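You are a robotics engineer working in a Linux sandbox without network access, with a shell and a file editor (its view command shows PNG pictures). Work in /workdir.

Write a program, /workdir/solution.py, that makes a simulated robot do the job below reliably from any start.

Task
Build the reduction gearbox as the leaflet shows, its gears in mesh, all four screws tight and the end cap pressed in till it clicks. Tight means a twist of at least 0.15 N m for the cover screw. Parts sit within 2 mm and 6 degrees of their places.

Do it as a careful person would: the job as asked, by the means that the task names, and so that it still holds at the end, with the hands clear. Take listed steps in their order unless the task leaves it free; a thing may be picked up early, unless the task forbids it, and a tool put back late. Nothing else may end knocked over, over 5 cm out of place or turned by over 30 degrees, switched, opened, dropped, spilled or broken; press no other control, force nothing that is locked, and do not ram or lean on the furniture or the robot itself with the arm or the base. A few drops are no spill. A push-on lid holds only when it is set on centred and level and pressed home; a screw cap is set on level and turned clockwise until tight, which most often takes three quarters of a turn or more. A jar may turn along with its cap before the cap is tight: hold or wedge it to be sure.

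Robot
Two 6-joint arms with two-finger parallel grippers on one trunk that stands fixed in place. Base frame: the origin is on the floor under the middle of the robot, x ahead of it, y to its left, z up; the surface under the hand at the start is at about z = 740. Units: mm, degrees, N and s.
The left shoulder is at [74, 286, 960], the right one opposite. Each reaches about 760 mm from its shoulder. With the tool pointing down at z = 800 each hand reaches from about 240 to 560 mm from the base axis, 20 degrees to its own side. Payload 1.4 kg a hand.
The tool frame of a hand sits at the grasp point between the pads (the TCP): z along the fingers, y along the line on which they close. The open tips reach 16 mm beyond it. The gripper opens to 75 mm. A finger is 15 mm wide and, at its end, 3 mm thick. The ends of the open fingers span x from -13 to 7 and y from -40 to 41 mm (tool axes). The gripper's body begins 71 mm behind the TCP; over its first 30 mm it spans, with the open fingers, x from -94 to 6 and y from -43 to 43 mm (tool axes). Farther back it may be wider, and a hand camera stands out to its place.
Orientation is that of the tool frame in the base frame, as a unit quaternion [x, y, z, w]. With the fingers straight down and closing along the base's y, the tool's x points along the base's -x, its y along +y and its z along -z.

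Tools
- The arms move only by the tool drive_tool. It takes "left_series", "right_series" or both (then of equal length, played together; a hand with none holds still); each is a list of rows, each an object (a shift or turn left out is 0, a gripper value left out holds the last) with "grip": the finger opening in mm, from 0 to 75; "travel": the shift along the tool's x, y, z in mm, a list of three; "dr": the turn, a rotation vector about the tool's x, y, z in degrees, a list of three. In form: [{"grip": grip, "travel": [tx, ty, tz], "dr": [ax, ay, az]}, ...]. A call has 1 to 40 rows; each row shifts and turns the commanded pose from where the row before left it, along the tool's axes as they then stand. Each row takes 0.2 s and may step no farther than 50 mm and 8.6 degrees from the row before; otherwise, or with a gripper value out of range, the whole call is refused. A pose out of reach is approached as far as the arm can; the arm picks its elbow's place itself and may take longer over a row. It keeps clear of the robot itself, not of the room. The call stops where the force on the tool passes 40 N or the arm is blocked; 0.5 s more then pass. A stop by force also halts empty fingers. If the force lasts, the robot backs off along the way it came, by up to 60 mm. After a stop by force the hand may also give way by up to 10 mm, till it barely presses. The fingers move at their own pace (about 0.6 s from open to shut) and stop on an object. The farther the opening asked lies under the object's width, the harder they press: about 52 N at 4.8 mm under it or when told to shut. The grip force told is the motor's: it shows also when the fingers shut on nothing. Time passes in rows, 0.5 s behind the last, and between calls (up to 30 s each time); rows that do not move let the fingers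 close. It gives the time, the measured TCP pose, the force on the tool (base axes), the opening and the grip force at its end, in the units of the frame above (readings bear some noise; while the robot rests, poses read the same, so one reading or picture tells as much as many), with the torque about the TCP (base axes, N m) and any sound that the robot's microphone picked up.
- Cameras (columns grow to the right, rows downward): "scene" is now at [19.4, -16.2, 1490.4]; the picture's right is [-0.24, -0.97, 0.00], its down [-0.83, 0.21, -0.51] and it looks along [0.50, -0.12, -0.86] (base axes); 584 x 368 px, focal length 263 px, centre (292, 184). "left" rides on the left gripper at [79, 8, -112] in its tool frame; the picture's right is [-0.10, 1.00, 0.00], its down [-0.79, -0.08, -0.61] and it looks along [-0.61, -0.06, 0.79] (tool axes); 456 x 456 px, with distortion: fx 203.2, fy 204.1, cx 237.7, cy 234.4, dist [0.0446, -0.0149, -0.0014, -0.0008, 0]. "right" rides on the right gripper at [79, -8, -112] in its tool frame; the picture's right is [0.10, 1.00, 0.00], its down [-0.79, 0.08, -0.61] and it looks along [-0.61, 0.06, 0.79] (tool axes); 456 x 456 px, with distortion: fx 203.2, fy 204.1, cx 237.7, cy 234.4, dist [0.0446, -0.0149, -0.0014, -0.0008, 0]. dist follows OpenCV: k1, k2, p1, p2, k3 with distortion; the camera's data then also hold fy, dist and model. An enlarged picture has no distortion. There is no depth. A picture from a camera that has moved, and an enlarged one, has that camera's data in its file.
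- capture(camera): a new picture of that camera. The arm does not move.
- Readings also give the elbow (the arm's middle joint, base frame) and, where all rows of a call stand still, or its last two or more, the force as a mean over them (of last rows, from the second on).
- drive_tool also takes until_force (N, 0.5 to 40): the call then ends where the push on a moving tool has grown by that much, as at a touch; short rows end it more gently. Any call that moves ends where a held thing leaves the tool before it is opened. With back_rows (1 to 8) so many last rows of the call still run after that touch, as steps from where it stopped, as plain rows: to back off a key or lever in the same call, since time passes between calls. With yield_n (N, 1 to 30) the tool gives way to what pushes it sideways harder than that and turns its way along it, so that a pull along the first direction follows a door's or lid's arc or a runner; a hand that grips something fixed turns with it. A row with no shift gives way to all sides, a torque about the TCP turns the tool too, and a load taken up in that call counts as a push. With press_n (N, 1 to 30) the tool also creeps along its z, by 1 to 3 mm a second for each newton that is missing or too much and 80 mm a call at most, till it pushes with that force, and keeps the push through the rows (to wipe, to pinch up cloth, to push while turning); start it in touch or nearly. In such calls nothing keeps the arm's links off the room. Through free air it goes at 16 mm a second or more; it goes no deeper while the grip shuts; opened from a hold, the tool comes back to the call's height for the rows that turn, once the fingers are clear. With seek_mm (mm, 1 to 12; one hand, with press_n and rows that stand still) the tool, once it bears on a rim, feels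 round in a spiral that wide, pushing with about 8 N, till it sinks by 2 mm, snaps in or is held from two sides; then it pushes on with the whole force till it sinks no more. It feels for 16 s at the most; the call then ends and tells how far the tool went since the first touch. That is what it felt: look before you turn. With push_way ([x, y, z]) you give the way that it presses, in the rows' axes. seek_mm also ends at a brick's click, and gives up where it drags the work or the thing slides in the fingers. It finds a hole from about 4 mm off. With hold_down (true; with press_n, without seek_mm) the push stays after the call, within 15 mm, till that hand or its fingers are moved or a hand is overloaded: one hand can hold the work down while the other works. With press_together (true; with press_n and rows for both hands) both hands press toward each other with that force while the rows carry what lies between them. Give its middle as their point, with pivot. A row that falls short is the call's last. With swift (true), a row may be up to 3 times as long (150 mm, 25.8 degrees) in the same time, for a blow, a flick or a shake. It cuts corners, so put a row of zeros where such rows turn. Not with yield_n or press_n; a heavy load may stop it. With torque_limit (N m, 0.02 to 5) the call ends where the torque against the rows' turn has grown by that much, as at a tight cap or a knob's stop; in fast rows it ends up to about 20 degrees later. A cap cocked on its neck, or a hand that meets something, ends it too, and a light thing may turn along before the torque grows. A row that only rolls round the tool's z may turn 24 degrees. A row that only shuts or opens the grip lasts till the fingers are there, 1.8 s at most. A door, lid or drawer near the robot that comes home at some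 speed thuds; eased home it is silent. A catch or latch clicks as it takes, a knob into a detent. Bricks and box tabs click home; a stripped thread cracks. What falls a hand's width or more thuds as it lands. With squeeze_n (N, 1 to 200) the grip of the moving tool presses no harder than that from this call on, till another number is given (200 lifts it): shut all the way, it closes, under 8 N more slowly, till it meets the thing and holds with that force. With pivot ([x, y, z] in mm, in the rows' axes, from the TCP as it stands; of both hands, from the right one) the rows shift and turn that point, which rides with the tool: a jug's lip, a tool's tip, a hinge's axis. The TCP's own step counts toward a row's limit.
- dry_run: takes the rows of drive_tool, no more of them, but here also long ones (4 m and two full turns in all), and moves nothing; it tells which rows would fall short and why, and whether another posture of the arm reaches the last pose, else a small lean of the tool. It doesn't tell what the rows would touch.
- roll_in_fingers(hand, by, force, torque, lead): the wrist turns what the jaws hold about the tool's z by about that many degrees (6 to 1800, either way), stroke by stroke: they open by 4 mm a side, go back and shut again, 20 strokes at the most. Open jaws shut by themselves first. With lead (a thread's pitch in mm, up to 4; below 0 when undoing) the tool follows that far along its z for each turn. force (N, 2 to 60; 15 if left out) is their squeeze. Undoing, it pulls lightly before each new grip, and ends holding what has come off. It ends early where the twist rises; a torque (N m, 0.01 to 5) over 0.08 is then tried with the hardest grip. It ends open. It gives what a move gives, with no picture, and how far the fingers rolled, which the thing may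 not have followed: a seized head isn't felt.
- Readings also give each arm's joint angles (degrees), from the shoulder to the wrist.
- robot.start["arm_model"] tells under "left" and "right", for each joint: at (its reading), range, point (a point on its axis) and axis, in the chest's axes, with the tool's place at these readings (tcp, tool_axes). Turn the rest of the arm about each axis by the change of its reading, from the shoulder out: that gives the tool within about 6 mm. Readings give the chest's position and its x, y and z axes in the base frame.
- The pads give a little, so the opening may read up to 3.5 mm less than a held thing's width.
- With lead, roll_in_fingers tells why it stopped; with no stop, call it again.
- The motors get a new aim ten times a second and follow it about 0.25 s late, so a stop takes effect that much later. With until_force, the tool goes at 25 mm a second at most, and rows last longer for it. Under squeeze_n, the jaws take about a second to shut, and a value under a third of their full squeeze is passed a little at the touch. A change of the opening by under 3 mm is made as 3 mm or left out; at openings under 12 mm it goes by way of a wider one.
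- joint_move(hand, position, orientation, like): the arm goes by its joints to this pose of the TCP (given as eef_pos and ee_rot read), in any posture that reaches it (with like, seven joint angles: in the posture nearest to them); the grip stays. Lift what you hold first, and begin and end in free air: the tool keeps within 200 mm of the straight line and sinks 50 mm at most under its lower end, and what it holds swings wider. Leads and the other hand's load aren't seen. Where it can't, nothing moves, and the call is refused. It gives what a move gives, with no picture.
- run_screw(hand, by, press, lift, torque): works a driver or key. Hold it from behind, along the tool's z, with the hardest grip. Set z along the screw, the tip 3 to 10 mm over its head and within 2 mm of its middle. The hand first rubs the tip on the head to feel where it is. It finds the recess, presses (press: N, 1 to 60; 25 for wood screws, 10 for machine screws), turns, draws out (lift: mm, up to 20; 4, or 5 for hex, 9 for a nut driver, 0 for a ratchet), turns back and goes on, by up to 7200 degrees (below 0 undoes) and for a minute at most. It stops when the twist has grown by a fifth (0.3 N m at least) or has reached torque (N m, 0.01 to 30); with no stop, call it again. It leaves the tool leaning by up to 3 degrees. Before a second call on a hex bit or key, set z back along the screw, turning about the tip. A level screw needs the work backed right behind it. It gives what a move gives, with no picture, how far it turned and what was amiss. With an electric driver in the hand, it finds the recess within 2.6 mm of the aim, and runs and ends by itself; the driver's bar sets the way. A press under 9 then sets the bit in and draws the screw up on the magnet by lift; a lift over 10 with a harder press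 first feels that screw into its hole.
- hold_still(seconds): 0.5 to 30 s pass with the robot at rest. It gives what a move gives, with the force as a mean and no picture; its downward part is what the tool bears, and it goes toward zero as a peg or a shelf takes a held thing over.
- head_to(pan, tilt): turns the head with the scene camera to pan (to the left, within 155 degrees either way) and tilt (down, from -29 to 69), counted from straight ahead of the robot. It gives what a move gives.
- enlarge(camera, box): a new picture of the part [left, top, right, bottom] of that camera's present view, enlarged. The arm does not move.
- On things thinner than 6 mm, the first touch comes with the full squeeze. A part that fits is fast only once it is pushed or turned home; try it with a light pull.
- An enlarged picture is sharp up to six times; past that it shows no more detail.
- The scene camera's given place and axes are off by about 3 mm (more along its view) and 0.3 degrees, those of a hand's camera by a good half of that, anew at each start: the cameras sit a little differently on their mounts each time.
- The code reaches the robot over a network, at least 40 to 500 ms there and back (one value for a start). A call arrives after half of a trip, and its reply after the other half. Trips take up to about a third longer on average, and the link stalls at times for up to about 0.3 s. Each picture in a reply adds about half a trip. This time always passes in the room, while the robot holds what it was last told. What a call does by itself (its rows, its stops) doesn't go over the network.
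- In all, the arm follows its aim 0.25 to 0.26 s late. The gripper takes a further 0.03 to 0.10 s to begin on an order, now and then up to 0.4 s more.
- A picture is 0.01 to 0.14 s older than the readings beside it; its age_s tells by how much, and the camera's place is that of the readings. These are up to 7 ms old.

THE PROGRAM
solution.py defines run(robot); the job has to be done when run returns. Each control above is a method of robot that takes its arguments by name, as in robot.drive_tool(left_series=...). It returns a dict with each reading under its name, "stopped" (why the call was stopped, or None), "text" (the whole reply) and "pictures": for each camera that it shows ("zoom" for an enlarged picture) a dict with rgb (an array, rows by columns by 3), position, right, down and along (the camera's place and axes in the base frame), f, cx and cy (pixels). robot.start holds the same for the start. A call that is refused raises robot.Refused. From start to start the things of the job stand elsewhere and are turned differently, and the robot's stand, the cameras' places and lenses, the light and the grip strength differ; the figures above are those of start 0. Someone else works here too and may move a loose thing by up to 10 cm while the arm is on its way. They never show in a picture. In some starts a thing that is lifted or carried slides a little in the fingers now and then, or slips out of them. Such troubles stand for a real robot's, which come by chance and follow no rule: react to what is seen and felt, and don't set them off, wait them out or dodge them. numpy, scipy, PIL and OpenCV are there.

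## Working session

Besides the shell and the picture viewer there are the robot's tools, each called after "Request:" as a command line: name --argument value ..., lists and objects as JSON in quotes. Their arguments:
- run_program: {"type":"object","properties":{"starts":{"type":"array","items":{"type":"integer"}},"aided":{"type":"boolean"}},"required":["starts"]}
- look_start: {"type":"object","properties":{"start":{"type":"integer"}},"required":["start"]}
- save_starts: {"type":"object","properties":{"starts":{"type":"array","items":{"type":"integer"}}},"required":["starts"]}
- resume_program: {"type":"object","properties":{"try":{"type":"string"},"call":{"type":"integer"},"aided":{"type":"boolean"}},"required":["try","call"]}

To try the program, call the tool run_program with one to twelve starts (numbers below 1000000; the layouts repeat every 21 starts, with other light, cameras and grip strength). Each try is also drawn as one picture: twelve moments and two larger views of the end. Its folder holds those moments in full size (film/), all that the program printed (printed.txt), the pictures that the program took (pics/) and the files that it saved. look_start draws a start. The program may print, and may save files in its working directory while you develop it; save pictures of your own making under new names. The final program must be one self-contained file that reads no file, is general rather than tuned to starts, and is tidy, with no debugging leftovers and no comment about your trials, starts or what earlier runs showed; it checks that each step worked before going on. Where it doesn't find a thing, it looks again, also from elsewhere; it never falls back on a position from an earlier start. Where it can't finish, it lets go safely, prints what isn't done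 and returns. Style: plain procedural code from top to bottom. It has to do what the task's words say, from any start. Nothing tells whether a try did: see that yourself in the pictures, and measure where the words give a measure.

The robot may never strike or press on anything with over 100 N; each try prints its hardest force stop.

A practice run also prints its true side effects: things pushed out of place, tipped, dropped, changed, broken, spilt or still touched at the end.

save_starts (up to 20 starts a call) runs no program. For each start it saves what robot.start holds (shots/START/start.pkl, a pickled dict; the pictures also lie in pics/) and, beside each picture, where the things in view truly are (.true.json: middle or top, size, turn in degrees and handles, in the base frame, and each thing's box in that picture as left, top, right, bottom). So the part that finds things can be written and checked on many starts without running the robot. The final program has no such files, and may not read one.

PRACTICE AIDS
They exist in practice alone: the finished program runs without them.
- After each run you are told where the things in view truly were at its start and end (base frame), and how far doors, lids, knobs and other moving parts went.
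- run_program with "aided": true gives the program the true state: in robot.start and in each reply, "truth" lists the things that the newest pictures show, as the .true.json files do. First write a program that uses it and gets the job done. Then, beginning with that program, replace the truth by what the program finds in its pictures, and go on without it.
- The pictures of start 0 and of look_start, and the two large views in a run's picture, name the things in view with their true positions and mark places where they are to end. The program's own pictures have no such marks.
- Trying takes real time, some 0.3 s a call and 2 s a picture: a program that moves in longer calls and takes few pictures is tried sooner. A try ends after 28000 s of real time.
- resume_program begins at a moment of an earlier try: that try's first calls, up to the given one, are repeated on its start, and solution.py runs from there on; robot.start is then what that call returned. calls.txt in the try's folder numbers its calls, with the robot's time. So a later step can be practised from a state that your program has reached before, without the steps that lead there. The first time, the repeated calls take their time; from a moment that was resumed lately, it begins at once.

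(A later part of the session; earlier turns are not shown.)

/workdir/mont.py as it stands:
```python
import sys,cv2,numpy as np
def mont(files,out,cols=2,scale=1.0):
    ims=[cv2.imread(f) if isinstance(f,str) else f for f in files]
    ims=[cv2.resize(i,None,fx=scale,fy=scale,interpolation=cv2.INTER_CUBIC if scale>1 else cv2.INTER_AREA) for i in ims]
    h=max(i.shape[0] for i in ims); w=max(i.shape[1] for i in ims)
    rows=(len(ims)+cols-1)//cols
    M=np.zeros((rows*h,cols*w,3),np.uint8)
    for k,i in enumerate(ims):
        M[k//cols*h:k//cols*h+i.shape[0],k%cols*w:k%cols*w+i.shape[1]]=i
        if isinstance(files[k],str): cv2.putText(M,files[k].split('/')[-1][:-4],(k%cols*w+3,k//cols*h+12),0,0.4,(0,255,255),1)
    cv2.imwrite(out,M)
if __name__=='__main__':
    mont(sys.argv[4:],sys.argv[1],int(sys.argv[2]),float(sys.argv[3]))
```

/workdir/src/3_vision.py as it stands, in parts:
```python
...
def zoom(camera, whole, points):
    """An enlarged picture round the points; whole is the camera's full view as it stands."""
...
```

```bash
cd /workdir; cat src/3_vision.py src/4_survey.py; cat dev.py
```

```text
# ---------------------------------------------------------------- fitting outlines to pictures

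def pixels(view, points):
    """Where points of the base frame lie in a view."""
    local = apply(inv(view["pose"]), points)
    return local[..., :2] / np.maximum(local[..., 2:], 1) * view["f"] + view["centre"]


def on_level(view, pixel, height):
    """The points at a height that lie behind pixels."""
    flat = (np.asarray(pixel, float) - view["centre"]) / view["f"]
    rays = np.concatenate([flat, np.ones_like(flat[..., :1])], -1) @ view["pose"][:3, :3].T
    eye = view["pose"][:3, 3]
    return eye + rays * (height - eye[2]) / np.minimum(rays[..., 2:], -1e-3)


def sample(image, at):
    flat = at.reshape(len(at), -1, 2).astype("f4")
    values = cv2.remap(image, flat[..., 0], flat[..., 1], cv2.INTER_LINEAR, borderMode=cv2.BORDER_REPLICATE)
    return values.reshape(at.shape[:-1] + image.shape[2:])


def as_view(picture):
    axes = np.column_stack([picture["right"], picture["down"], picture["along"]])
    rgb = cv2.GaussianBlur(np.asarray(picture["rgb"], "f4"), (0, 0), 0.7)
    return {"rgb": rgb, "f": picture["f"], "centre": np.array([picture["cx"], picture["cy"]]) - 0.5,
            "pose": frame(picture["position"], Rotation.from_matrix(axes).as_matrix()),
            "free": np.ones(rgb.shape[:2], "f4"), "floor": -np.inf}


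def hide(view, points):
    """Marks what lies behind the hull of these points as hidden in a view."""
    hull = cv2.convexHull(np.clip(pixels(view, points), -9000, 9000).astype("i4"))
    cv2.fillConvexPoly(view["free"], hull, 0)
    cv2.polylines(view["free"], [hull], True, 0, 7)


def hide_thing(view, kind, pose):
    for block in SHAPES[kind]["blocks"]:
        hide(view, apply(pose, block_points(block, 4)))


def zoom(camera, whole, points):
    """An enlarged picture round the points; whole is the camera's full view as it stands."""
    size = np.array(whole["rgb"].shape[1::-1], float)
    at = pixels(whole, points)
    half = size / 2 * np.clip((np.ptp(at, axis=0) / size).max(), 1 / 6, 1)
    middle = np.clip((at.min(0) + at.max(0)) / 2, half, size - half)
    box = np.r_[middle - half, middle + half].tolist()
    return as_view(call("enlarge", camera=camera, box=box)["pictures"]["zoom"])


def hand_view(hand, points):
    """What the hand camera sees round the points, with the camera where it truly is."""
    pose = tool(hand)
    camera = pose @ state["mount"][hand]
    view = dict(zoom(hand, dict(state["lens"][hand], pose=camera), points), pose=camera)
    for side in (1, -1):
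        finger = finger_points(opening(hand), side)
        for part in (finger[:, 2] >= -11, finger[:, 2] <= -9):
            hide(view, apply(pose, finger[part]))
    hide(view, apply(pose, block_points((-44, 0, 51, 60, 5, -75, -56), 20)))
    return view


def surround(kind, pose, margin):
    """Points that enclose a thing with a margin."""
    points = apply(pose, SHAPES[kind]["points"][::3])
    return np.vstack([points + margin * way for way in (X, -X, Y, -Y)])


def visible_edges(view, model, pose):
    """The model's edge points that the camera can see, their pixels, normals there and polarities."""
    eye = apply(inv(pose), view["pose"][:3, 3])
    points, tangents, polarity = [model["points"]], [model["tangents"]], [model["polarity"]]
    for radius, bottom, top in model.get("rods", ()):
        z = np.arange(bottom + 0.5, top, 1.0)
        for side in (1, -1):
            angle = np.arctan2(eye[1], eye[0]) + side * np.arccos(min(radius / norm(eye[:2]), 1))
            points.append(np.c_[0 * z + radius * np.cos(angle), 0 * z + radius * np.sin(angle), z])
            tangents.append(np.tile(side * Z, (len(z), 1)))
            polarity.append(0 * z)
    points, tangents, polarity = np.vstack(points), np.vstack(tangents), np.concatenate(polarity)
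    at = pixels(view, apply(pose, points))
    along = pixels(view, apply(pose, points + 0.1 * tangents)) - at
    normals = along[:, ::-1] * [-1, 1] / (norm(along, axis=1)[:, None] + 1e-12)
    keep = apply(pose, points)[:, 2] > view["floor"]
    if "blocks" in model:
        steps = np.r_[0.8, 1.6, 2.6, 4:30:2, 30:90:4]
        rays = (eye - points) / norm(eye - points, axis=1)[:, None]
        steps = np.r_[steps, -steps] if model["dark"] else steps
        keep &= distance(model, points[:, None] + steps[:, None] * rays[:, None]).min(1) > -0.05
        if model["dark"]:
            aside = 0.6 * np.c_[normals, 0 * polarity] @ (inv(pose) @ view["pose"])[:3, :3].T
            depth = distance(model, (points + aside)[:, None] + steps[:, None] * rays[:, None]).min(1)
            polarity = np.where(depth > 0, -1, 1)
    return points[keep], at[keep], normals[keep], polarity[keep]


def in_sight(view, at):
    inside = ((at > 3) & (at < np.array(view["rgb"].shape[1::-1]) - 4)).all(1)
    return inside & (sample(view["free"], at[:, None])[:, 0] > 0.5)


def nearest_edges(view, at, normals, polarity, reach):
    """Along each normal: the offset of the likeliest edge in the picture, and a weight for it."""
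    offsets = np.arange(-reach - 1.5, reach + 1.6, 0.5)
    line = at[:, None] + offsets[:, None] * normals[:, None]
    profile = sum(sample(view["rgb"], line + k * normals[:, None, ::-1] * [-1, 1]) for k in (-1, 0, 1)) / 3
    slope, offsets = profile[:, 2:] - profile[:, :-2], offsets[1:-1]
    strength = norm(slope, axis=2) * (slope.sum(2) * polarity[:, None] <= 0)
    peaks = (strength[:, 1:-1] >= strength[:, :-2]) & (strength[:, 1:-1] > strength[:, 2:])
    score = peaks * np.sqrt(strength[:, 1:-1]) * np.exp(-(offsets[1:-1] / reach) ** 2)
    rows, best = np.arange(len(at)), score.argmax(1) + 1
    before, peak, after = (strength[rows, best + k] for k in (-1, 0, 1))
    contrast = peak / (profile[rows, best + 1].mean(1) + 30) * (score.max(1) > 0)
    between = 0.25 * (before - after) / np.minimum(before - 2 * peak + after, -1e-6)
    return offsets[best] + np.clip(between, -0.5, 0.5), np.clip((contrast - 0.035) / 0.12, 0, 1)


def fit(view, model, pose, spread, reaches=(8, 5, 3, 2.5)):
    """Refines a pose so that the model's edges meet the picture's, within a spread of six numbers
    along and about the model's axes. Gives the pose and the share of edge points that match."""
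    start, stiffness = pose, np.diag(1 / np.square(spread))
    for reach in reaches:
        points, at, normals, polarity = visible_edges(view, model, pose)
        seen = in_sight(view, at)
        if seen.sum() < max(12, 0.25 * len(seen)):
            return start, 0.0
        points, at, normals, polarity = points[seen], at[seen], normals[seen], polarity[seen]
        offsets, trust = nearest_edges(view, at, normals, polarity, reach)
        goals = at + offsets[:, None] * normals
        for _ in range(4):
            relative = inv(view["pose"]) @ pose
            local = apply(relative, points)
            errors = ((goals - pixels(view, apply(pose, points))) * normals).sum(1)
            slope = np.c_[normals, -(normals * local[:, :2]).sum(1) / local[:, 2]] * view["f"] / local[:, 2:]
            slope = slope @ relative[:3, :3]
            slope = np.c_[slope, np.radians(np.cross(points, slope))]
            weighted = slope.T * trust / (1 + (4 * errors / reach) ** 2) ** 2
            pull = weighted @ errors + stiffness @ untwist(inv(pose) @ start)
            pose = pose @ twist(np.linalg.solve(weighted @ slope + stiffness, pull))
    return pose, float(np.mean((abs(errors) < 1.2) & (trust > 0.1)))


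def search(view, model, poses, span):
    """Slides each pose across the picture by up to span mm. Gives the best places, best first."""
    if "slopes" not in view:
        small = cv2.GaussianBlur(cv2.pyrDown(np.log(view["rgb"] + 30)), (0, 0), 0.8)
        shown = cv2.erode(cv2.resize(view["free"], small.shape[1::-1]), np.ones((3, 3)))
        dx, dy = (cv2.Sobel(small, -1, k, 1 - k) / 8 * shown[..., None] for k in (1, 0))
        maps = []
        for angle in np.arange(16) * np.pi / 8:
            across, along = dx * np.cos(angle) + dy * np.sin(angle), dx * np.sin(angle) - dy * np.cos(angle)
            maps.append([np.clip(edge - 0.7 * abs(along).sum(2), 0, 0.2) for edge in (abs(across).sum(2), -across.sum(2))])
        view["slopes"] = np.array(maps)
    found = []
    for pose in poses:
        _, at, normals, polarity = visible_edges(view, model, pose)
        middle = apply(pose, model["points"].mean(0))
        depth = apply(inv(view["pose"]), middle)[2]
        far = int(span * view["f"] / depth / 2) + 1
        bins = np.round(heading(normals * np.where(polarity < 0, -1, 1)[:, None]) / 22.5).astype(int) % 16
        votes, (rows, columns) = np.zeros((2 * far + 1, 2 * far + 1), "f4"), view["slopes"].shape[2:]
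        chosen = slice(None, None, len(at) // 200 + 1)
        for (u, v), way, sign in zip(np.round(at[chosen] / 2).astype(int) - far, bins[chosen], polarity[chosen]):
            left, top, right, bottom = max(u, 0), max(v, 0), min(u + 2 * far + 1, columns), min(v + 2 * far + 1, rows)
            if left < right and top < bottom:
                votes[top - v:bottom - v, left - u:right - u] += view["slopes"][way, int(sign != 0), top:bottom, left:right]
        shift = 2 * (np.array(np.unravel_index(votes.argmax(), votes.shape))[::-1] - far)
        moved = on_level(view, pixels(view, middle) + shift, middle[2]) - middle
        found.append((votes.max() / max(len(bins[chosen]), 1), frame(moved) @ pose))
    return [pose for _, pose in sorted(found, key=lambda item: -item[0])]


def match(view, kind, poses, span, spread, tries=3):
    """The best fit of a kind of thing near any of these poses, and its quality."""
    model = SHAPES[kind]
    return max((fit(view, model, pose, spread) for pose in search(view, model, poses, span)[:tries]),
               key=lambda result: result[1])


# ---------------------------------------------------------------- the map of the bench
# The map is a view from the head straight down, with one pixel to a millimetre of the bench.

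MAP_CORNER, MAP_SIZE = np.array([920, 700]), (740, 1400)
TILES = [(385, 370), (385, 0), (385, -390), (670, 390), (670, 0), (670, -410)]
RACK_TOP, RACK_SCREW_FOOT = BENCH + 13, BENCH + 4
RESTING_LEANS = {"bearing": (), "cap": (180,), "screw": (78, 180), "pinion": (63, 90, 105),
                 "output": (21, 90, 113), "cluster": (37, 46, 90, 143)}


def cell(points):
    """Column and row in the map under points."""
    return (MAP_CORNER - np.asarray(points)[..., :2])[..., ::-1]


def look_up(grid, points):
    at = np.round(cell(points)).astype(int)
    return grid[np.clip(at[..., 1], 0, MAP_SIZE[0] - 1), np.clip(at[..., 0], 0, MAP_SIZE[1] - 1)]


def paint(grid, points, value, lower=False):
    """Raises (or lowers) the map to a value within the hull of the points."""
    hull = cv2.convexHull(np.round(cell(points)).astype("i4"))
    inside = cv2.fillConvexPoly(np.zeros(MAP_SIZE, "u1"), hull, 1) > 0
    grid[inside] = (np.minimum if lower else np.maximum)(grid[inside], value)


def round_kernel(radius):
    return cv2.getStructuringElement(cv2.MORPH_ELLIPSE, (2 * radius + 1, 2 * radius + 1))


def blobs(mask, least, join=0):
    """The pixels of each connected patch of at least so many, largest first."""
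    _, labels, stats, _ = cv2.connectedComponentsWithStats(cv2.dilate(mask.astype("u1"), round_kernel(join)))
    patches = [np.argwhere((labels == k) & mask)[:, ::-1] for k in np.flatnonzero(stats[:, 4] >= least) if k]
    return sorted((patch for patch in patches if len(patch) >= least), key=len, reverse=True)


def stitch(tiles):
    eye = tiles[0]["pose"][:3, 3]
    view = {"f": eye[2] - BENCH, "centre": cell(eye), "pose": frame(eye, np.column_stack([-Y, -X, -Z])),
            "rgb": np.zeros(MAP_SIZE + (3,), "f4"), "floor": -np.inf}
    ground = on_level(view, np.indices(MAP_SIZE).transpose(1, 2, 0)[..., ::-1], BENCH)
    border = np.zeros(MAP_SIZE)
    for tile in tiles:
        at = pixels(tile, ground)
        inner = np.minimum(at, np.array(tile["rgb"].shape[1::-1]) - 1 - at).min(-1)
        view["rgb"][inner > border] = sample(tile["rgb"], at)[inner > border]
        border = np.maximum(border, inner)
    view["free"] = (border > 0).astype("f4")
    return view


def colours(view):
    """Masks of the colours that matter, judged against the mat's own colour."""
    logs = np.log(view["rgb"] + 6)
    usual = np.median(logs[220:560:4, 300:1100:4].reshape(-1, 3), axis=0)
    red, green, blue = np.moveaxis(logs - usual, -1, 0)
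    light, warm, cool = (red + green + blue) / 3, red - green, blue - green
    mat, fixture = (abs(warm - 0.02) < 0.12) & (abs(cool) < 0.09) & (light > -1.1), cool > 0.4
    return {"mat": mat, "blue": fixture, "thing": ~mat & ~fixture, "black": ~fixture & (green < -0.85),
            "dark": ~mat & (cool < 0.55) & (green < -0.3),
            "red": (warm > 0.6) & (cool > -0.33 * warm), "brass": (warm > 0.4) & (cool < -0.33 * warm)}


def resting(kind, middle, leaning, azimuth, level=BENCH):
    """The pose of a thing that rests on a level with its middle over a point."""
    model = SHAPES[kind]
    centred = turn(Z, azimuth) @ turn(Y, leaning) @ frame([0, 0, -max(b[6] for b in model["blocks"]) / 2])
    lowest = min(apply(centred, block_points(block, 1))[:, 2].min() for block in model["blocks"])
    return frame([middle[0], middle[1], level - lowest]) @ centred


def resting_poses(kind, middle, level=BENCH):
    return [resting(kind, middle, leaning, azimuth, level) for leaning in RESTING_LEANS[kind]
            for azimuth in np.arange(0.0, 360, 360 if leaning == 180 else 20)]


def middle_of(kind, pose):
    return apply(pose, [0, 0, max(block[6] for block in SHAPES[kind]["blocks"]) / 2])


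def rest_spread(kind, pose, height=1.0):
    """How freely a fit may move a resting thing, along and about its own axes."""
    if kind in ("housing", "cover"):
        return 8, 8, height, 0.3 * height, 0.3 * height, 6
    if lean(pose) < 45 or lean(pose) > 170:
        tip = 4 if kind in ("output", "cluster", "pinion") else 0.5
        return 6, 6, height, tip, tip, 0.01
    return height + 0.5, 6, 6, 10, 2 if kind == "screw" else 6, 0.01


def match_resting(view, kind, poses, span, height=1.0, tries=3):
    fits = [fit(view, SHAPES[kind], pose, rest_spread(kind, pose, height))
            for pose in search(view, SHAPES[kind], poses, span)[:tries]]
    return max(fits, key=lambda result: result[1])


def silhouette(view, blocks, pose):
    inside = np.zeros(view["free"].shape, "u1")
    for block in blocks:
        at = np.round(pixels(view, apply(pose, block_points(block, 2))))
        cv2.fillConvexPoly(inside, cv2.convexHull(at.astype("i4")), 1)
    return inside > 0


def hide_clutter(view, masks):
    """Hides the leaflet and all else that reaches the map's far border. Gives the mat and the clutter's heights."""
    bare = np.zeros(MAP_SIZE, "u1")
    patch = blobs(cv2.morphologyEx(masks["mat"].astype("u1"), cv2.MORPH_OPEN, round_kernel(3)) > 0, 1)[0]
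    bare[tuple(patch.T[::-1])] = 1
    mat = cv2.fillConvexPoly(np.zeros(MAP_SIZE, "u1"), cv2.convexHull(patch.astype("i4")), 1)
    solid = cv2.morphologyEx(((1 - bare) * view["free"]).astype("u1"), cv2.MORPH_OPEN, np.ones((41, 41)))
    labels = cv2.connectedComponents(solid)[1]
    clutter = cv2.dilate((np.isin(labels, labels[:40]) * solid).astype("u1") * mat, round_kernel(6))
    view["free"] *= (1 - clutter) * mat
    return (mat > 0) & (clutter == 0), BENCH + np.minimum(4 * cv2.distanceTransform(clutter, cv2.DIST_L2, 3), 300)


def add_fixtures(view, masks, heights):
    """Enters the key, its stand and the racks in the heights, and hides their fittings. Gives the racks' tops."""
    for patch in blobs(masks["red"] & (view["free"] > 0), 700):
        bar = on_level(view, patch, BENCH + 100)
        paint(heights, bar, BENCH + 114)
        hide(view, bar)
    racks = np.zeros(MAP_SIZE, "u1")
    for patch in blobs(masks["blue"] & (view["free"] > 0), 900, join=6):
        top = RACK_TOP if np.ptp(patch[:, 0]) > 110 else BENCH + 40
        low, high = np.zeros(MAP_SIZE, "u1"), np.zeros(MAP_SIZE, "u1")
        paint(low, on_level(view, patch, BENCH), 1)
        paint(high, on_level(view, patch, top - 3), 1)
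        heights[(low & high) > 0] = np.maximum(heights[(low & high) > 0], top)
        if top == RACK_TOP:
            racks |= low
        else:
            hide(view, on_level(view, patch, BENCH))
    return racks > 0


def find_slab(view, kind, level=BENCH):
    """The housing or the cover, anywhere on the bench."""
    poses = [raised(standing(560, -60, yaw), level - BENCH) for yaw in np.arange(0, 180, 4.0)]
    return match_resting(view, kind, poses, 480, height=3)


def find_bearings(view, masks):
    radius = np.hypot(*np.indices((35, 35)) - 17)
    seal = ((radius > 8.5) & (radius < 12.3)).astype("f4")
    pattern = (seal - 1.5 * (radius < 6.5) - 0.5 * (radius > 14.5)) / seal.sum()
    votes = cv2.filter2D(masks["red"] * view["free"], -1, pattern.astype("f4"))
    found = []
    while votes.max() > 0.2:
        row, column = np.unravel_index(votes.argmax(), votes.shape)
        found.append(standing(*on_level(view, [column, row], BENCH + 8)[:2]))
        cv2.circle(votes, (int(column), int(row)), 22, 0, -1)
    return found


def find_round(view, masks, kind, patch, racks):
    """The best pose of a round part at a patch of the map, upright or as it may lie, and a score for it."""
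    mine = np.zeros(MAP_SIZE, bool)
    mine[tuple(patch.T[::-1])] = True
    middle = on_level(view, patch.mean(0), BENCH + {"cap": 9, "screw": 7}.get(kind, 24))
    span = 8 if kind in ("cap", "screw") else 22

    def scored(pose, quality):
        blocks = SHAPES[kind]["blocks"]
        core = silhouette(view, [max(blocks, key=lambda block: block[2])], pose)
        filled = 1 - (core & masks["mat"]).sum() / max(core.sum(), 1)
        if kind == "screw":
            filled *= min(1, (core & masks["black"]).sum() / max(core.sum(), 1) / (0.2 if lean(pose) < 45 else 0.6))
        return pose, quality * filled * ((silhouette(view, blocks, pose) & mine).sum() / len(patch)) ** 0.5

    fits = [(None, 0.0)]
    if kind != "screw":
        fits.append(scored(*match_resting(view, kind, [standing(*middle[:2])], span)))
    elif racks[mine].mean() > 0.6:
        foot = frame([*on_level(view, patch.mean(0), RACK_SCREW_FOOT + 19)[:2], RACK_SCREW_FOOT])
        return scored(*match_resting(dict(view, floor=RACK_TOP), kind, [foot], span))
    if fits[-1][1] < 0.62:
        for pose in search(view, SHAPES[kind], resting_poses(kind, middle), span)[:6]:
            pose, score = scored(*fit(view, SHAPES[kind], pose, rest_spread(kind, pose)))
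            fits.append((pose, score - 0.1 * (kind != "screw" or lean(pose) > 170)))
    return max(fits, key=lambda result: result[1])


def find_loose(view, masks, wanted, racks):
    """The round parts that the map shows; wanted tells how many of each kind there should be."""
    found = []

    def add(kind, pose):
        found.append({"kind": kind, "pose": pose})
        hide_thing(view, kind, pose)

    for pose in find_bearings(view, masks)[:wanted["bearing"]]:
        add("bearing", pose)
    for kind, colour, least, most in (("cluster", "brass", 500, 9000), ("output", "thing", 1600, 9000),
                                      ("cap", "dark", 500, 1900), ("pinion", "thing", 450, 3000),
                                      ("screw", "dark", 60, 700)):
        mask = cv2.morphologyEx((masks[colour] * view["free"]).astype("u1"), cv2.MORPH_OPEN, round_kernel(3)) > 0
        patches = [patch for patch in blobs(mask, least, join=3 * (colour == "thing")) 
                   if len(patch) < most and max(norm(patch.mean(0) - cell(arm_base(hand))) < 790 for hand in SIDE)]
        fits = [find_round(view, masks, kind, patch, racks) for patch in patches[:10 * bool(wanted[kind])]]
        for pose, score in sorted(fits, key=lambda result: -result[1])[:wanted[kind]]:
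            state["log"].append((kind, round(score, 2), [round(float(f[1]), 2) for f in fits]))
            if score > 0.35:
                add(kind, pose)
    return found
"Development helpers: loads the program's parts without its run()."
import glob,pickle,sys,time
for _f in sorted(glob.glob('/workdir/src/[0-8]*.py')): exec(compile(open(_f).read(),_f,'exec'))
from mont import mont
np.set_printoptions(suppress=True,precision=2,linewidth=170)
def draw(view,items,k=1,gamma=.7):
    im=(255*(np.clip(view['rgb'][:,:,::-1],0,255)/255)**gamma).astype('u1')
    im=cv2.resize(im,None,fx=k,fy=k,interpolation=cv2.INTER_CUBIC)
    for kind,pose in items:
        _,at,n,pol=visible_edges(view,SHAPES[kind] if isinstance(kind,str) else kind,pose)
        for u,s in zip((at+.5)*k-.5,in_sight(view,at)):
            if abs(u).max()<5000: cv2.circle(im,tuple((u*16).astype(int)),9,(0,255,255) if s else (255,0,255),-1,cv2.LINE_AA,4)
    return im
```

```bash
cd /workdir; cat solution.py; cat t15.py; cat t14.py | head -30; cat t3.py; cat t11.py; ls runs
```

```text
import numpy as np, time, pickle
from scipy.spatial.transform import Rotation as Rot
X,Y,Z=np.eye(3)
D=np.diag([-1.,1,-1])
def rot(axis,deg):
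    return Rot.from_rotvec(np.radians(deg)*np.asarray(axis,float)/np.linalg.norm(axis)).as_matrix()
def ori(yaw,tilt=0): return rot(Z,yaw)@rot(Y,-tilt)@D
def proj(p,P):
    d=np.array(P,float)-p['position']
    return np.array([d@p['right'],d@p['down']])/(d@p['along'])*p['f']+[p['cx'],p['cy']]
def pose(r,h): return np.array(r[h+'_eef_pos']),Rot.from_quat(r[h+'_ee_rot']).as_matrix()
def rows_to(p0,R0,p1,R1,step=30):
    w=np.degrees(Rot.from_matrix(R0.T@R1).as_rotvec())
    n=int(max(1,np.ceil(np.linalg.norm(p1-p0)/step),np.ceil(np.linalg.norm(w)/8)))
    rows=[];R=R0
    for i in range(n):
        rows.append({'travel':(R.T@(p1-p0)/n).tolist(),'dr':(w/n).tolist()})
        R=R@Rot.from_rotvec(np.radians(w/n)).as_matrix()
    return rows
import numpy as np
from scipy.spatial.transform import Rotation as Rot
SIDE={'left':1,'right':-1}
def rot(axis,deg):
    return Rot.from_rotvec(np.radians(deg)*np.asarray(axis,float)/np.linalg.norm(axis)).as_matrix()
X,Y,Z=np.eye(3)
LIM=np.array([[-148,173],[-88,118],[2,175],[-88,88],[2,178],[-118,118]],float)
def fk(h,q):
    s=SIDE[h]
    R=rot(Z,-s*q[0]); p=np.array([60,300*s,960.])+R@[20,0,0]
    R=R@rot(Y,q[1]); p=p+R@[0,0,264]
    R=R@rot(Y,q[2]); p=p+R@[-60,0,245]
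    R=R@rot(Y,q[3]); p=p+R@[0,0,73.9]
    R=R@rot(X,-s*(q[4]-90))
    R=R@rot(Z,-s*q[5])
    return p+R@[44.2,0,166.3],R
def ik(h,p,R):
    s=SIDE[h]
    w=p-R@[44.2,0,166.3]-[60,300*s,960]
    a=np.arctan2(w[1],w[0])
    L=rot(Z,np.degrees(a)).T@R
    z=L[:,2]
    yaw=np.arcsin(np.clip(-z[1],-1,1)); pitch=np.arctan2(z[0],z[2])%(2*np.pi)
    M=(rot(Y,np.degrees(pitch))@rot(X,np.degrees(yaw))).T@L
    roll=np.arctan2(M[1,0],M[0,0])
    r=np.hypot(w[0],w[1])-20-73.9*np.sin(pitch); v=w[2]-73.9*np.cos(pitch)
    d=np.hypot(r,v); f=np.hypot(60,245)
    if d>264+f-1e-6: return None,264+f-d
    bend=np.arccos(np.clip((d*d-264**2-f*f)/(2*264*f),-1,1))
    q2=np.arctan2(r,v)-np.arctan2(f*np.sin(bend),264+f*np.cos(bend))
    q3=bend+np.arctan2(60,245)
    q=np.degrees([-s*a,q2,q3,pitch-q2-q3,np.pi/2-s*yaw,-s*roll])
    return q,264+f-d
def zoom(robot,p,cam,P,f):
    u,v=proj(p,P); H,W=p['rgb'].shape[:2]; k=p['f']/f
    u=np.clip(u,W/2*k,W-W/2*k); v=np.clip(v,H/2*k,H-H/2*k)
    r=robot.enlarge(camera=cam,box=[u-W/2*k,v-H/2*k,u+W/2*k,v+H/2*k])
    return r['pictures']['zoom']
def campose(h,p,R):
    s=SIDE[h]
    return dict(position=p+R@[79,8*s,-112],right=R@[-.1*s,.995,0],down=R@[-.787,-.079*s,-.612],along=R@[-.609,-.061*s,.791],f=203.2,cx=237.7,cy=234.4,rgb=np.zeros((456,456,1)))
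def ok(h,p,R):
    q,m=ik(h,p,R)
    return q is not None and m>3 and (q>LIM[:,0]+2).all() and (q<LIM[:,1]-2).all()
def go(robot,h,p,R):
    return robot.joint_move(hand=h,position=list(map(float,p)),orientation=Rot.from_matrix(R).as_quat().tolist())
def park(robot,h):
    s=SIDE[h]; return go(robot,h,[90,570*s,1000],ori(s*83))
def run(robot):
    for h in SIDE: park(robot,h)
    r=robot.head_to(pan=0,tilt=50)
    sc=robot.capture(camera='scene')['pictures']['scene']
    out={}
    r=robot.drive_tool(left_series=[{'grip':20}])
    P=np.array([330,-20,1130.]);v=P-sc['position'];v/=np.linalg.norm(v)
    z=np.array([0,-1.,0]);z-=v*(v@z);z/=np.linalg.norm(z)
    for name,R in (('side',np.column_stack([np.cross(v,z),v,z])),('side2',np.column_stack([-np.cross(v,z),-v,z])),('back',np.column_stack([v,np.cross(z,v),z]))):
        try: r=go(robot,'left',P,R)
        except robot.Refused as e: print(name,e);continue
        r=robot.hold_still(seconds=.5)
        out[name]=dict(pics=[zoom(robot,sc,'scene',P+R@[0,0,-70],600),zoom(robot,sc,'scene',P+R@[-25,0,-20],1700)],pos=r['left_eef_pos'],quat=r['left_ee_rot'],q=r['left_joint angles'])
    r=robot.drive_tool(left_series=[{'grip':75}])
    jobs=[('left','pinion',[427,246,780],105),('left','output',[394,400,780],105),('right','cluster',[612,-16,768],90),('right','cap',[470,-126,746],55),('left','bearing',[388,78,744],50),('right','screw',[330,-384,745],45),('right','rack',[400,-228,756],60),('right','cover',[719,-311,749],230)]
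    last='left'
    for h,name,c,size in jobs:
        c=np.array(c,float)
        if h!=last: park(robot,last)
        last=h
        head=np.degrees(np.arctan2(c[1]-300*SIDE[h],c[0]-60))
        for k,(da,tilt,off) in enumerate(((0,44,[-75,0,30]),(25,30,[-40,0,60]),(-25,30,[-40,0,60]),(0,20,[25,0,105]),(50,20,[0,0,90]))):
            for back in range(0,200,10):
                R=ori(head+da,tilt);P=c+rot(Z,head+da)@(np.array(off)-[back,0,0])
                if name=='cover': P[2]+=40
                if ok(h,P,R) and ok(h,P+[0,0,70],R): break
            else: print('no',name,k);continue
            try: r=go(robot,h,P+[0,0,70],R)
            except robot.Refused as e: print(name,k,e);continue
            r=robot.drive_tool(**{h+'_series':rows_to(P+[0,0,70],R,P,R)})
            cp=campose(h,P,R)
            pic=zoom(robot,cp,h,c,min(1250,400*np.linalg.norm(c-cp['position'])/size))
            out.setdefault(name,[]).append(dict(hand=h,pic=pic,q=r[h+'_joint angles'],pos=r[h+'_eef_pos'],quat=r[h+'_ee_rot']))
            r=robot.drive_tool(**{h+'_series':rows_to(P,R,P+[0,0,70],R)})
    park(robot,'right')
    for h in SIDE:
        go(robot,h,[350,300*SIDE[h],950],ori(0,0))
        for g in (75,50,25,12,0):
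            r=robot.drive_tool(**{h+'_series':[{'grip':g}]})
            out.setdefault('fingers',[]).append(dict(hand=h,pic=robot.enlarge(camera=h,box=[152,170,322,340])['pictures']['zoom'],pos=r[h+'_eef_pos'],quat=r[h+'_ee_rot'],opening=r[h+'_opening']))
    pickle.dump(out,open('parts.pkl','wb'))
from dev import *
from t14 import load
import t14
NAME={'gearbox housing':'housing','gearbox cover':'cover','sealed bearing':'bearing','end cap':'cap','cluster gear shaft':'cluster','input pinion shaft':'pinion'}
def kind_of(n): return NAME.get(n) or ('output' if 'output' in n else 'screw' if 'screw' in n else None)
if __name__=='__main__':
  ims=[]
  for s in (map(int,sys.argv[1:]) if len(sys.argv)>1 else range(20)):
    d=load(s);t=time.time();state['log']=[]
    tiles=[as_view(p) for p in d['tiles']];hv=as_view(d['housing'])
    view=stitch(tiles);masks=colours(view)
    H,q=find_slab(view,'housing')
    H6,q6=fit(hv,SHAPES['housing'],H,(20,20,20,3,3,3))
    tr=[t for t in d['truth'] if 'housing' in t['name']][0];Ht=standing(*tr['centre'][:2],heading(H6[:3,0]));fix=Ht@inv(H6);H=Ht
    view=stitch([dict(v,pose=fix@v['pose']) for v in tiles]);masks=colours(view)
    hide_thing(view,'housing',H);C,qc=find_slab(view,'cover');hide_thing(view,'cover',C)
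    mat,heights=hide_clutter(view,masks);racks=add_fixtures(view,masks,heights);fx=dict(heights=heights)
    things=[dict(kind='housing',pose=H),dict(kind='cover',pose=C)]+find_loose(view,masks,dict(bearing=6,cover=1,cluster=1,output=1,cap=1,pinion=1,screw=4),racks)
    o='%d %.1fs cq %.2f'%(s,time.time()-t,qc);used=set();E=[]
    for tr in d['truth']:
        k=kind_of(tr['name'])
        if not k: continue
        c=[(norm((middle_of(k,th['pose'])-tr['centre'])[:2]),i) for i,th in enumerate(things) if th['kind']==k]
        e,i=min(c) if c else (99,-1)
        if e>9: o+=' MISS %s %s'%(k,tr['centre'])
        else:
            used.add(i);E.append(e)
            if abs(lean(things[i]['pose'])-tr['tilt'])>6: o+=' LEAN %s %.0f/%d'%(k,lean(things[i]['pose']),tr['tilt'])
    for i,th in enumerate(things):
        if i not in used: o+=' EXTRA %s %s'%(th['kind'],middle_of(th['kind'],th['pose']).round())
    print(o,'err %.1f'%max(E),' '.join('%s %s/%.2f'%(k[:3],q,max([x for x in a if x<q-.005]+[0])) for k,q,a in {x[0]:x for x in state['log']}.values()))
    if len(sys.argv)>1:
        im=draw(dict(view,free=view['free']*0+1),[(th['kind'],th['pose']) for th in things]);m=np.zeros_like(im)
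        for k,c in dict(mat=(0,70,0),thing=(128,128,128),dark=(180,0,180),red=(0,0,255),brass=(0,160,255),blue=(255,0,0)).items(): m[masks[k]]=c
        im[cv2.morphologyEx(fx['heights'],cv2.MORPH_GRADIENT,np.ones((2,2)))>1]=(255,0,255)
        ims+=[im[:,200:1300],m[:,200:1300]]
  if ims: mont(ims,'v/a.png',2,.85)
from dev import *
def load(s):
    d=pickle.load(open(glob.glob('runs/00[67]_start%d/survey.pkl'%(s+21))[0],'rb'));return d
def mosaic(views):
    g=np.stack(np.meshgrid(np.arange(900,200,-1.),np.arange(700,-700,-1.),[BENCH],indexing='ij'),-1)[:,:,0]
    out=np.zeros(g.shape,'f4');best=np.zeros(g.shape[:2])
    for v in views:
        at=pixels(v,g);m=np.minimum(at,np.array(v['rgb'].shape[1::-1])-1-at).min(-1);k=m>best
        out[k]=sample(v['rgb'],at)[k];best[k]=m[k]
    return out
if __name__=='__main__':
    ims=[]
    for s in map(int,sys.argv[1:]):
        d=load(s);ims.append(mosaic([as_view(t) for t in d['tiles']])[:,:,::-1].astype('u1'))
    mont(ims,'v/a.png',2,.68)
from vis0 import *
import pickle
from scipy.optimize import least_squares
SIDE={'left':1,'right':-1}
def chain(h,q):
    s=SIDE[h];ax=[];pt=[]
    p=np.array([60,300*s,960.]);ax.append(-s*Z);pt.append(p)
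    R=rot(Z,-s*q[0]); p=p+R@[20,0,0];ax.append(R@Y);pt.append(p)
    R=R@rot(Y,q[1]); p=p+R@[0,0,264];ax.append(R@Y);pt.append(p)
    R=R@rot(Y,q[2]); p=p+R@[-60,0,245];ax.append(R@Y);pt.append(p)
    R=R@rot(Y,q[3]); p=p+R@[0,0,73.9];ax.append(-s*R@X);pt.append(p)
    R=R@rot(X,-s*(q[4]-90));ax.append(-s*R@Z);pt.append(p)
    R=R@rot(Z,-s*q[5])
    return frame(p+R@[44.2,0,166.3],R),np.array(ax),np.array(pt)
def torques(h,q):
    T,ax,pt=chain(h,q)
    ms=[(1,1.47,(pt[1]+pt[2])/2),(2,.98,(pt[2]+pt[3])/2),(3,.47,(pt[3]+pt[4])/2),(5,1.1,apply(T,[-42,0,-110]))]
    return np.array([sum(ax[j]@np.cross((c-pt[j])/1000,[0,0,-9.81*m]) for k,m,c in ms if k>=j) for j in range(6)])
for s in (23,44,24):
  d=pickle.load(open('fits%d.pkl'%s,'rb'))
  V=[v for v in d['views'] if v['qual']>.72]
  for v in V:
      v['tool']=frame(v['pos'],Rot.from_quat(v['quat']).as_matrix());v['qq']=np.delete(v['q'],2);v['tau']=torques(v['hand'],v['qq']);v['cam']=inv(v['tool'])@camframe(v['pic']);v['fk']=chain(v['hand'],v['qq'])[0]
  for mode in ('off','off+sag','off+sag+play'):
    def res(x,show=False):
        W=d['W']@twist([x[0],x[1],0,0,0,x[2]]);out=[]
        for v in V:
            a=x[3:27] if v['hand']=='left' else x[27:]
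            dq=a[:6]+('sag' in mode)*a[12:18]*v['tau']+('play' in mode)*a[18:24]*np.tanh(v['tau']/.03)
            T=chain(v['hand'],v['qq']+dq)[0]@inv(v['fk'])@v['tool']
            e=untwist(inv(T)@W@inv(v['T'])@inv(twist(a[6:12])@v['cam']));out.append(e)
        if show: return np.array(out)
        pr=np.r_[[.5]*3,([2]*6+[2]*3+[.4]*3+[.3]*6+[.5]*6)*2]
        return np.r_[(np.array(out)/[.4,.4,.4,.15,.15,.15]).ravel(),x/pr]
    r=least_squares(res,np.zeros(51),loss='soft_l1');e=res(r.x,True)
    print(s,mode,'rms',e.std(0).round(2),'mad',(1.48*np.median(abs(e),0)).round(2))
    if mode!='off':
      for a in (r.x[3:27],r.x[27:]): print('   off',a[:6].round(2),'cam',a[6:12].round(2),'sag',a[12:18].round(2),'play',a[18:].round(2))
from t5 import *
from scipy.optimize import least_squares
from scipy.sparse import lil_matrix
V=[];groups=[]
for s in (44,23):
    for v in pickle.load(open('runs/009_start%d/parts.pkl'%s,'rb'))['fingers']:
        tool=frame(v['pos'],Rot.from_quat(v['quat']).as_matrix())
        if (s,v['hand']) not in groups: groups.append((s,v['hand']));C=inv(tool)@camframe(v['pic'])
        V.append(dict(pic=v['pic'],C=C,g=v['opening']/2,k=len(groups)-1,use=v['opening']>5))
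for s in range(20):
    st=pickle.load(open('shots/%d/start.pkl'%s,'rb'))
    for h in SIDE:
        p=dict(st['pictures'][h]);K=np.array([[p['f'],0,p['cx']-.5],[0,p['fy'],p['cy']-.5],[0,0,1]]);K2=np.array([[450,0,227.5],[0,450,180],[0,0,1.]])
        p['rgb']=cv2.undistort(p['rgb'],K,np.array(p['dist']),None,K2);p.update(f=450,cx=228,cy=180.5)
        groups.append((s,h));V.append(dict(pic=p,C=inv(frame(st[h+'_eef_pos'],Rot.from_quat(st[h+'_ee_rot']).as_matrix()))@camframe(p),g=st[h+'_opening']/2,k=len(groups)-1))
print(np.array([v['C'][:3,3]*[1,np.sign(v['C'][1,3]),1] for v in V[20:]]).mean(0),np.array([v['C'][:3,3] for v in V[20::2]]).std(0))
F=np.array([[6.5,14.8,-30],[6.5,7.5,-12],[6.5,2.7,15.5],[5.8,0,15.5],[-5.5,0,15.5],[-29,.5,-11]],float)
def pts(F,g,both):
    P=[];T=[];I=[]
    for s in (1,-1):
        Q=(F+[0,g,0])*[1,s,1]
        for i in range(len(F)-1):
            if i>=3 and not both: continue
            t=np.linspace(.12,.88,10) if i!=2 else np.linspace(.3,.7,4)
            P.append(Q[i]+t[:,None]*(Q[i+1]-Q[i]));T.append(np.tile(s*(Q[i+1]-Q[i])/np.linalg.norm(Q[i+1]-Q[i]),(len(t),1)))
    return np.vstack(P),np.vstack(T)
M=np.zeros((len(groups),6))
for w in (12,12,8,5,3,2.5,2.5):
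    for v in V:
        P,Tn=pts(F,v['g'],v['g']>12);C,uv,n=project(v['pic'],inv(twist(M[v['k']])@v['C']),P,Tn)
        im=cv2.GaussianBlur(v['pic']['rgb'].astype('f4'),(0,0),.7)
        if w==12 and v is V[0]: print((sample(im,(uv+8*n)[:,None])-sample(im,(uv-8*n)[:,None])).mean())
        off,mag=seek(im,uv,n,-np.ones(len(uv)),w);v.update(tgt=uv+off[:,None]*n,n=n,w=v.get('use',.5)*np.clip(mag/40,0,1)*(uv>3).all(1)*(uv<452).all(1))
    def res(x):
        F2=x[:F.size].reshape(-1,3);M2=x[F.size:].reshape(-1,6);r=[]
        for v in V:
            P,_=pts(F2,v['g'],v['g']>12);r.append(((v['tgt']-pix(v['pic'],apply(inv(twist(M2[v['k']])@v['C']),P)))*v['n']).sum(1)*v['w'])
        r=np.concatenate(r);r=r/np.sqrt(1+(r/(.3*w))**2)/.4
        return np.r_[r,(M2/[2,2,2,.15,.15,.15]).ravel(),((F2-F)/[.5,1,.5]).ravel()]
    x=np.r_[F.ravel(),M.ravel()];r=res(x);S=lil_matrix((len(r),len(x)));S[:,:F.size]=1;i=0
    for v in V: n=len(v['w']);S[i:i+n,F.size+6*v['k']:F.size+6*v['k']+6]=1;i+=n
    for j in range(M.size): S[i+j,F.size+j]=1
    o=least_squares(res,x,jac_sparsity=S,max_nfev=12,x_scale='jac');F=o.x[:F.size].reshape(-1,3);M=o.x[F.size:].reshape(-1,6);print(w,np.sqrt(np.mean(o.fun[:i]**2))*.4)
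print(F.round(2).tolist());print(M[:4].round(2));print(M[4:].mean(0).round(2),M[4:].std(0).round(2))
print('true cam',np.array([(twist(M[v['k']])@v['C'])[:3,3]*[1,np.sign(v['C'][1,3]),1] for v in V[20:]]).mean(0),np.array([(twist(M[v['k']])@v['C'])[:3,3] for v in V[20::2]]).std(0))
out=[]
for v in (V[0],V[4],V[5],V[7],V[20],V[23]):
    im=cv2.resize((255*(v['pic']['rgb'][:,:,::-1]/255)**.4).astype('u1'),None,fx=2,fy=2,interpolation=cv2.INTER_CUBIC)
    for u in pix(v['pic'],apply(inv(twist(M[v['k']])@v['C']),pts(F,v['g'],v['g']>12)[0])): cv2.circle(im,tuple(((u*2+.5)*16).astype(int)),20,(0,0,255),-1,cv2.LINE_AA,4)
    out.append(im[100:560])
mont(out,'v/a.png',2,.8)
002_start1
003_start1
004_start1
005_start1
006_start21
006_start22
006_start23
006_start24
006_start25
006_start26
006_start27
006_start28
006_start29
006_start30
007_start31
007_start32
007_start33
007_start34
007_start35
007_start36
007_start37
007_start38
007_start39
007_start40
008_start23
008_start24
008_start44
009_start23
009_start44
```

View /workdir/start0/pics/000_scene.png

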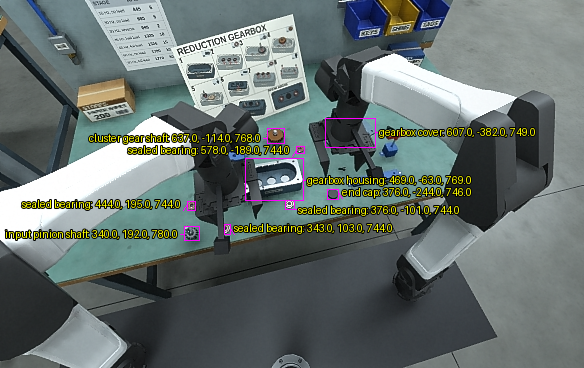

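```bash
cd /workdir; python t14.py 0 2 3 5 9 16; ls runs/00[2-5]*/pics runs/006_start21/pics; ls v | head -50
```

```text
runs/002_start1/pics:
000_left.json
000_left.png
000_right.json
000_right.png
000_scene.json
000_scene.png

runs/003_start1/pics:
000_left.json
000_left.png
000_right.json
000_right.png
000_scene.json
000_scene.png
004_scene.json
004_scene.png
005_zoom.json
005_zoom.png
006_zoom.json
006_zoom.png
007_zoom.json
007_zoom.png
008_zoom.json
008_zoom.png
009_zoom.json
009_zoom.png

runs/004_start1/pics:
000_left.json
000_left.png
000_right.json
000_right.png
000_scene.json
000_scene.png
004_scene.json
004_scene.png
005_zoom.json
005_zoom.png
006_zoom.json
006_zoom.png
007_zoom.json
007_zoom.png
008_zoom.json
008_zoom.png
009_zoom.json
009_zoom.png
010_zoom.json
010_zoom.png
011_zoom.json
011_zoom.png
012_zoom.json
012_zoom.png
013_zoom.json
013_zoom.png
014_zoom.json
014_zoom.png
015_zoom.json
015_zoom.png
017_zoom.json
017_zoom.png

runs/005_start1/pics:
000_left.json
000_left.png
000_right.json
000_right.png
000_scene.json
000_scene.png
043_left.json
043_left.png
044_zoom.json
044_zoom.png
047_left.json
047_left.png
049_zoom.json
049_zoom.png
054_scene.json
054_scene.png
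055_zoom.json
055_zoom.png
057_zoom.json
057_zoom.png

runs/006_start21/pics:
000_left.json
000_left.png
000_right.json
000_right.png
000_scene.json
000_scene.png
005_scene.json
005_scene.png
006_zoom.json
006_zoom.png
007_zoom.json
007_zoom.png
008_zoom.json
008_zoom.png
009_zoom.json
009_zoom.png
010_zoom.json
010_zoom.png
011_zoom.json
011_zoom.png
012_zoom.json
012_zoom.png
a.png
b.png
c.png
```

View /workdir/v/a.png

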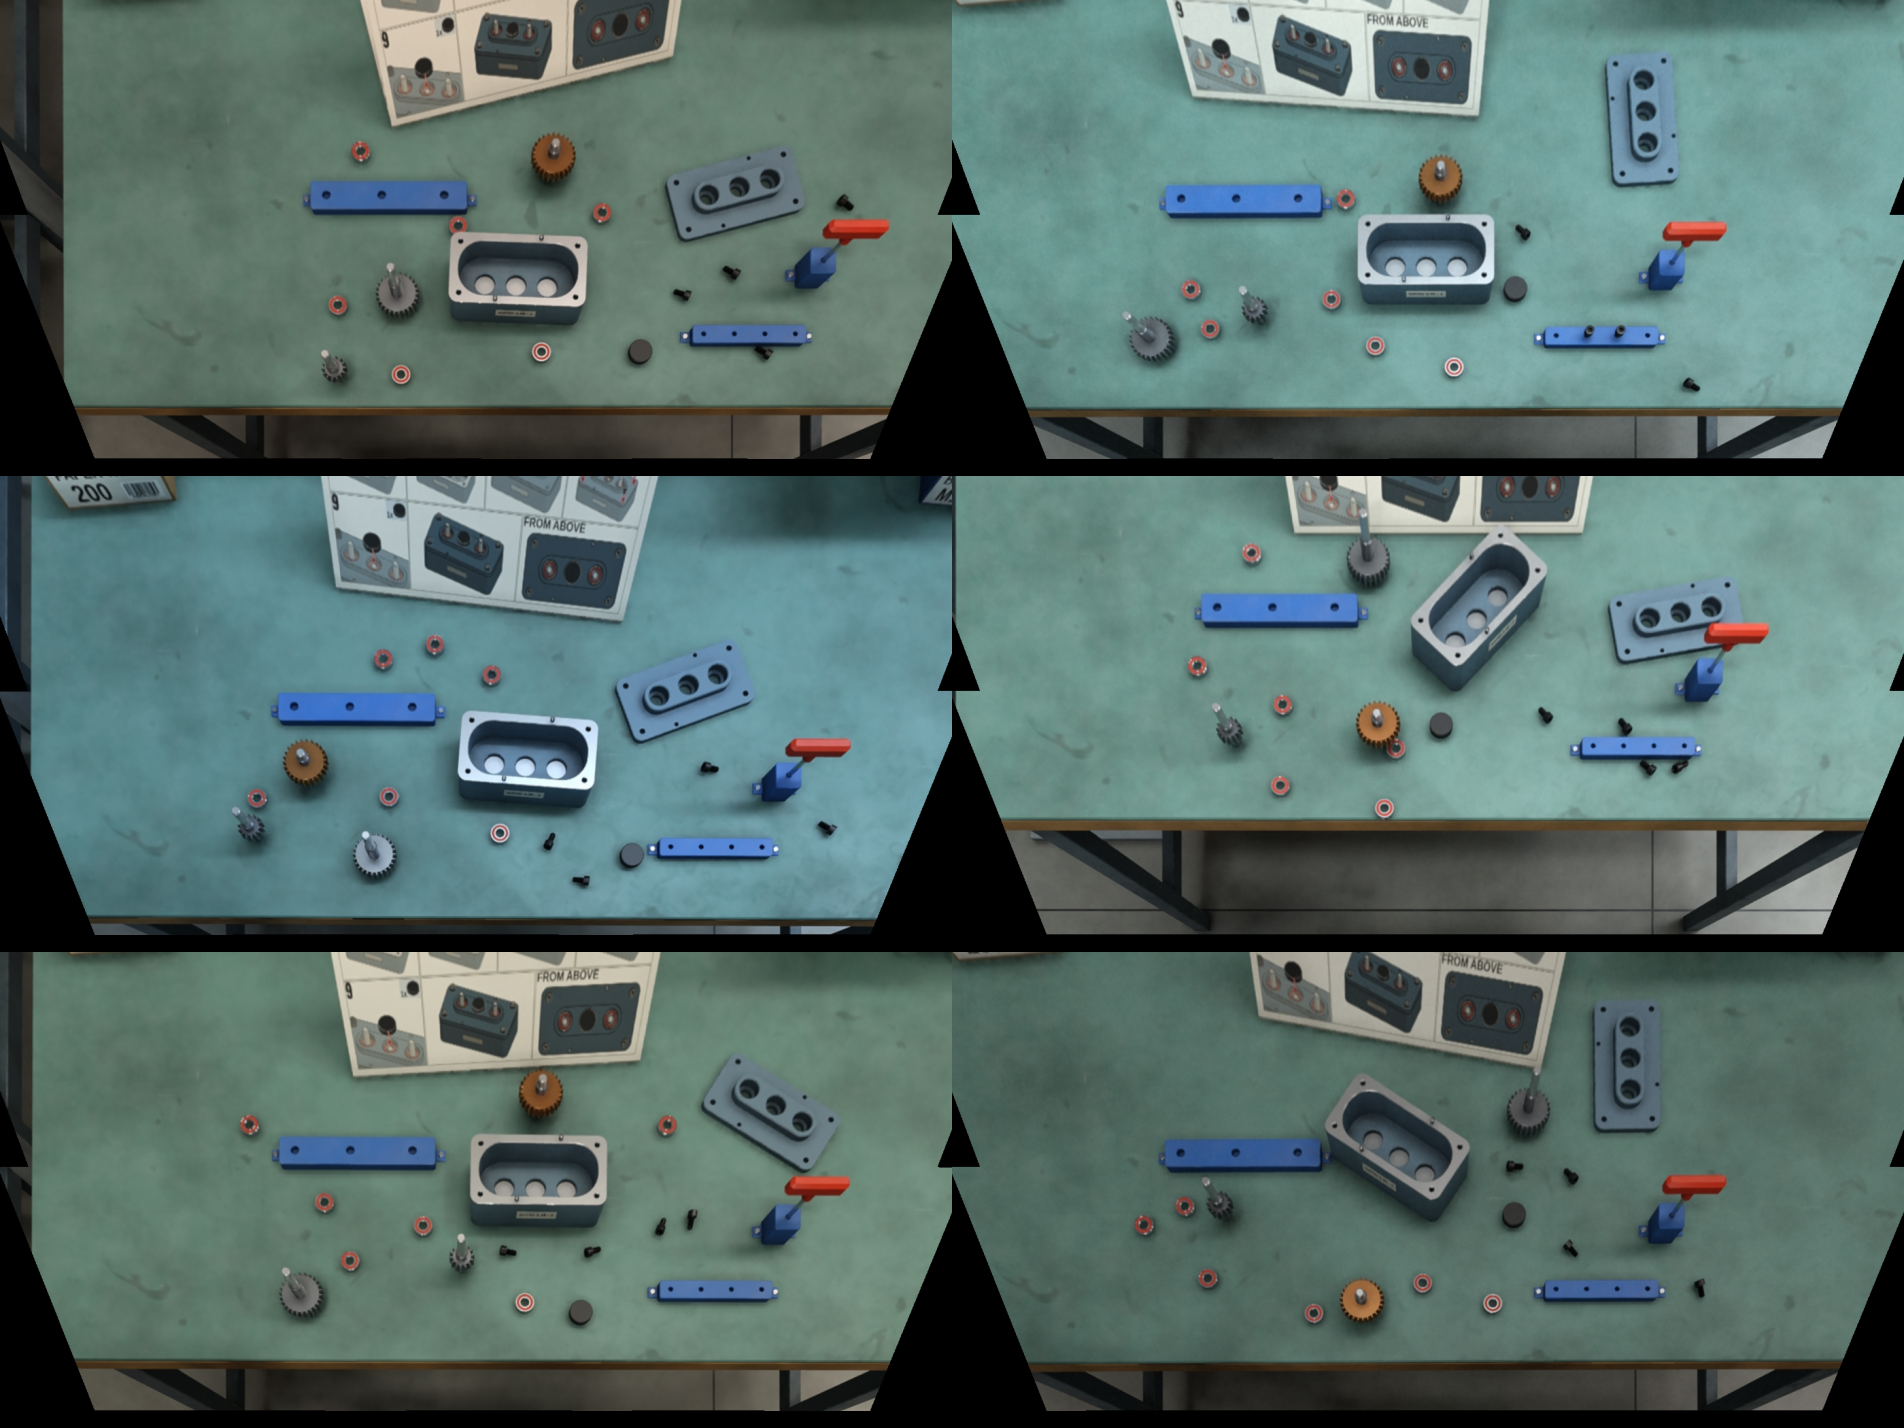

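```bash
cd /workdir; ls v; ls runs/004_start1 runs/003_start1; python - <<'E'
import cv2,glob,json
from mont import mont
fs=sorted(glob.glob('runs/004_start1/pics/*zoom.png'))
print(fs)
mont([cv2.imread(f) for f in fs],'v/a.png',3,1)
E
```

```text
a.png
b.png
c.png
runs/003_start1:
calls.txt
film
film.png
pics
printed.txt
solution.py

runs/004_start1:
calls.txt
film
film.png
pics
printed.txt
solution.py
['runs/004_start1/pics/005_zoom.png', 'runs/004_start1/pics/006_zoom.png', 'runs/004_start1/pics/007_zoom.png', 'runs/004_start1/pics/008_zoom.png', 'runs/004_start1/pics/009_zoom.png', 'runs/004_start1/pics/010_zoom.png', 'runs/004_start1/pics/011_zoom.png', 'runs/004_start1/pics/012_zoom.png', 'runs/004_start1/pics/013_zoom.png', 'runs/004_start1/pics/014_zoom.png', 'runs/004_start1/pics/015_zoom.png', 'runs/004_start1/pics/017_zoom.png']
```

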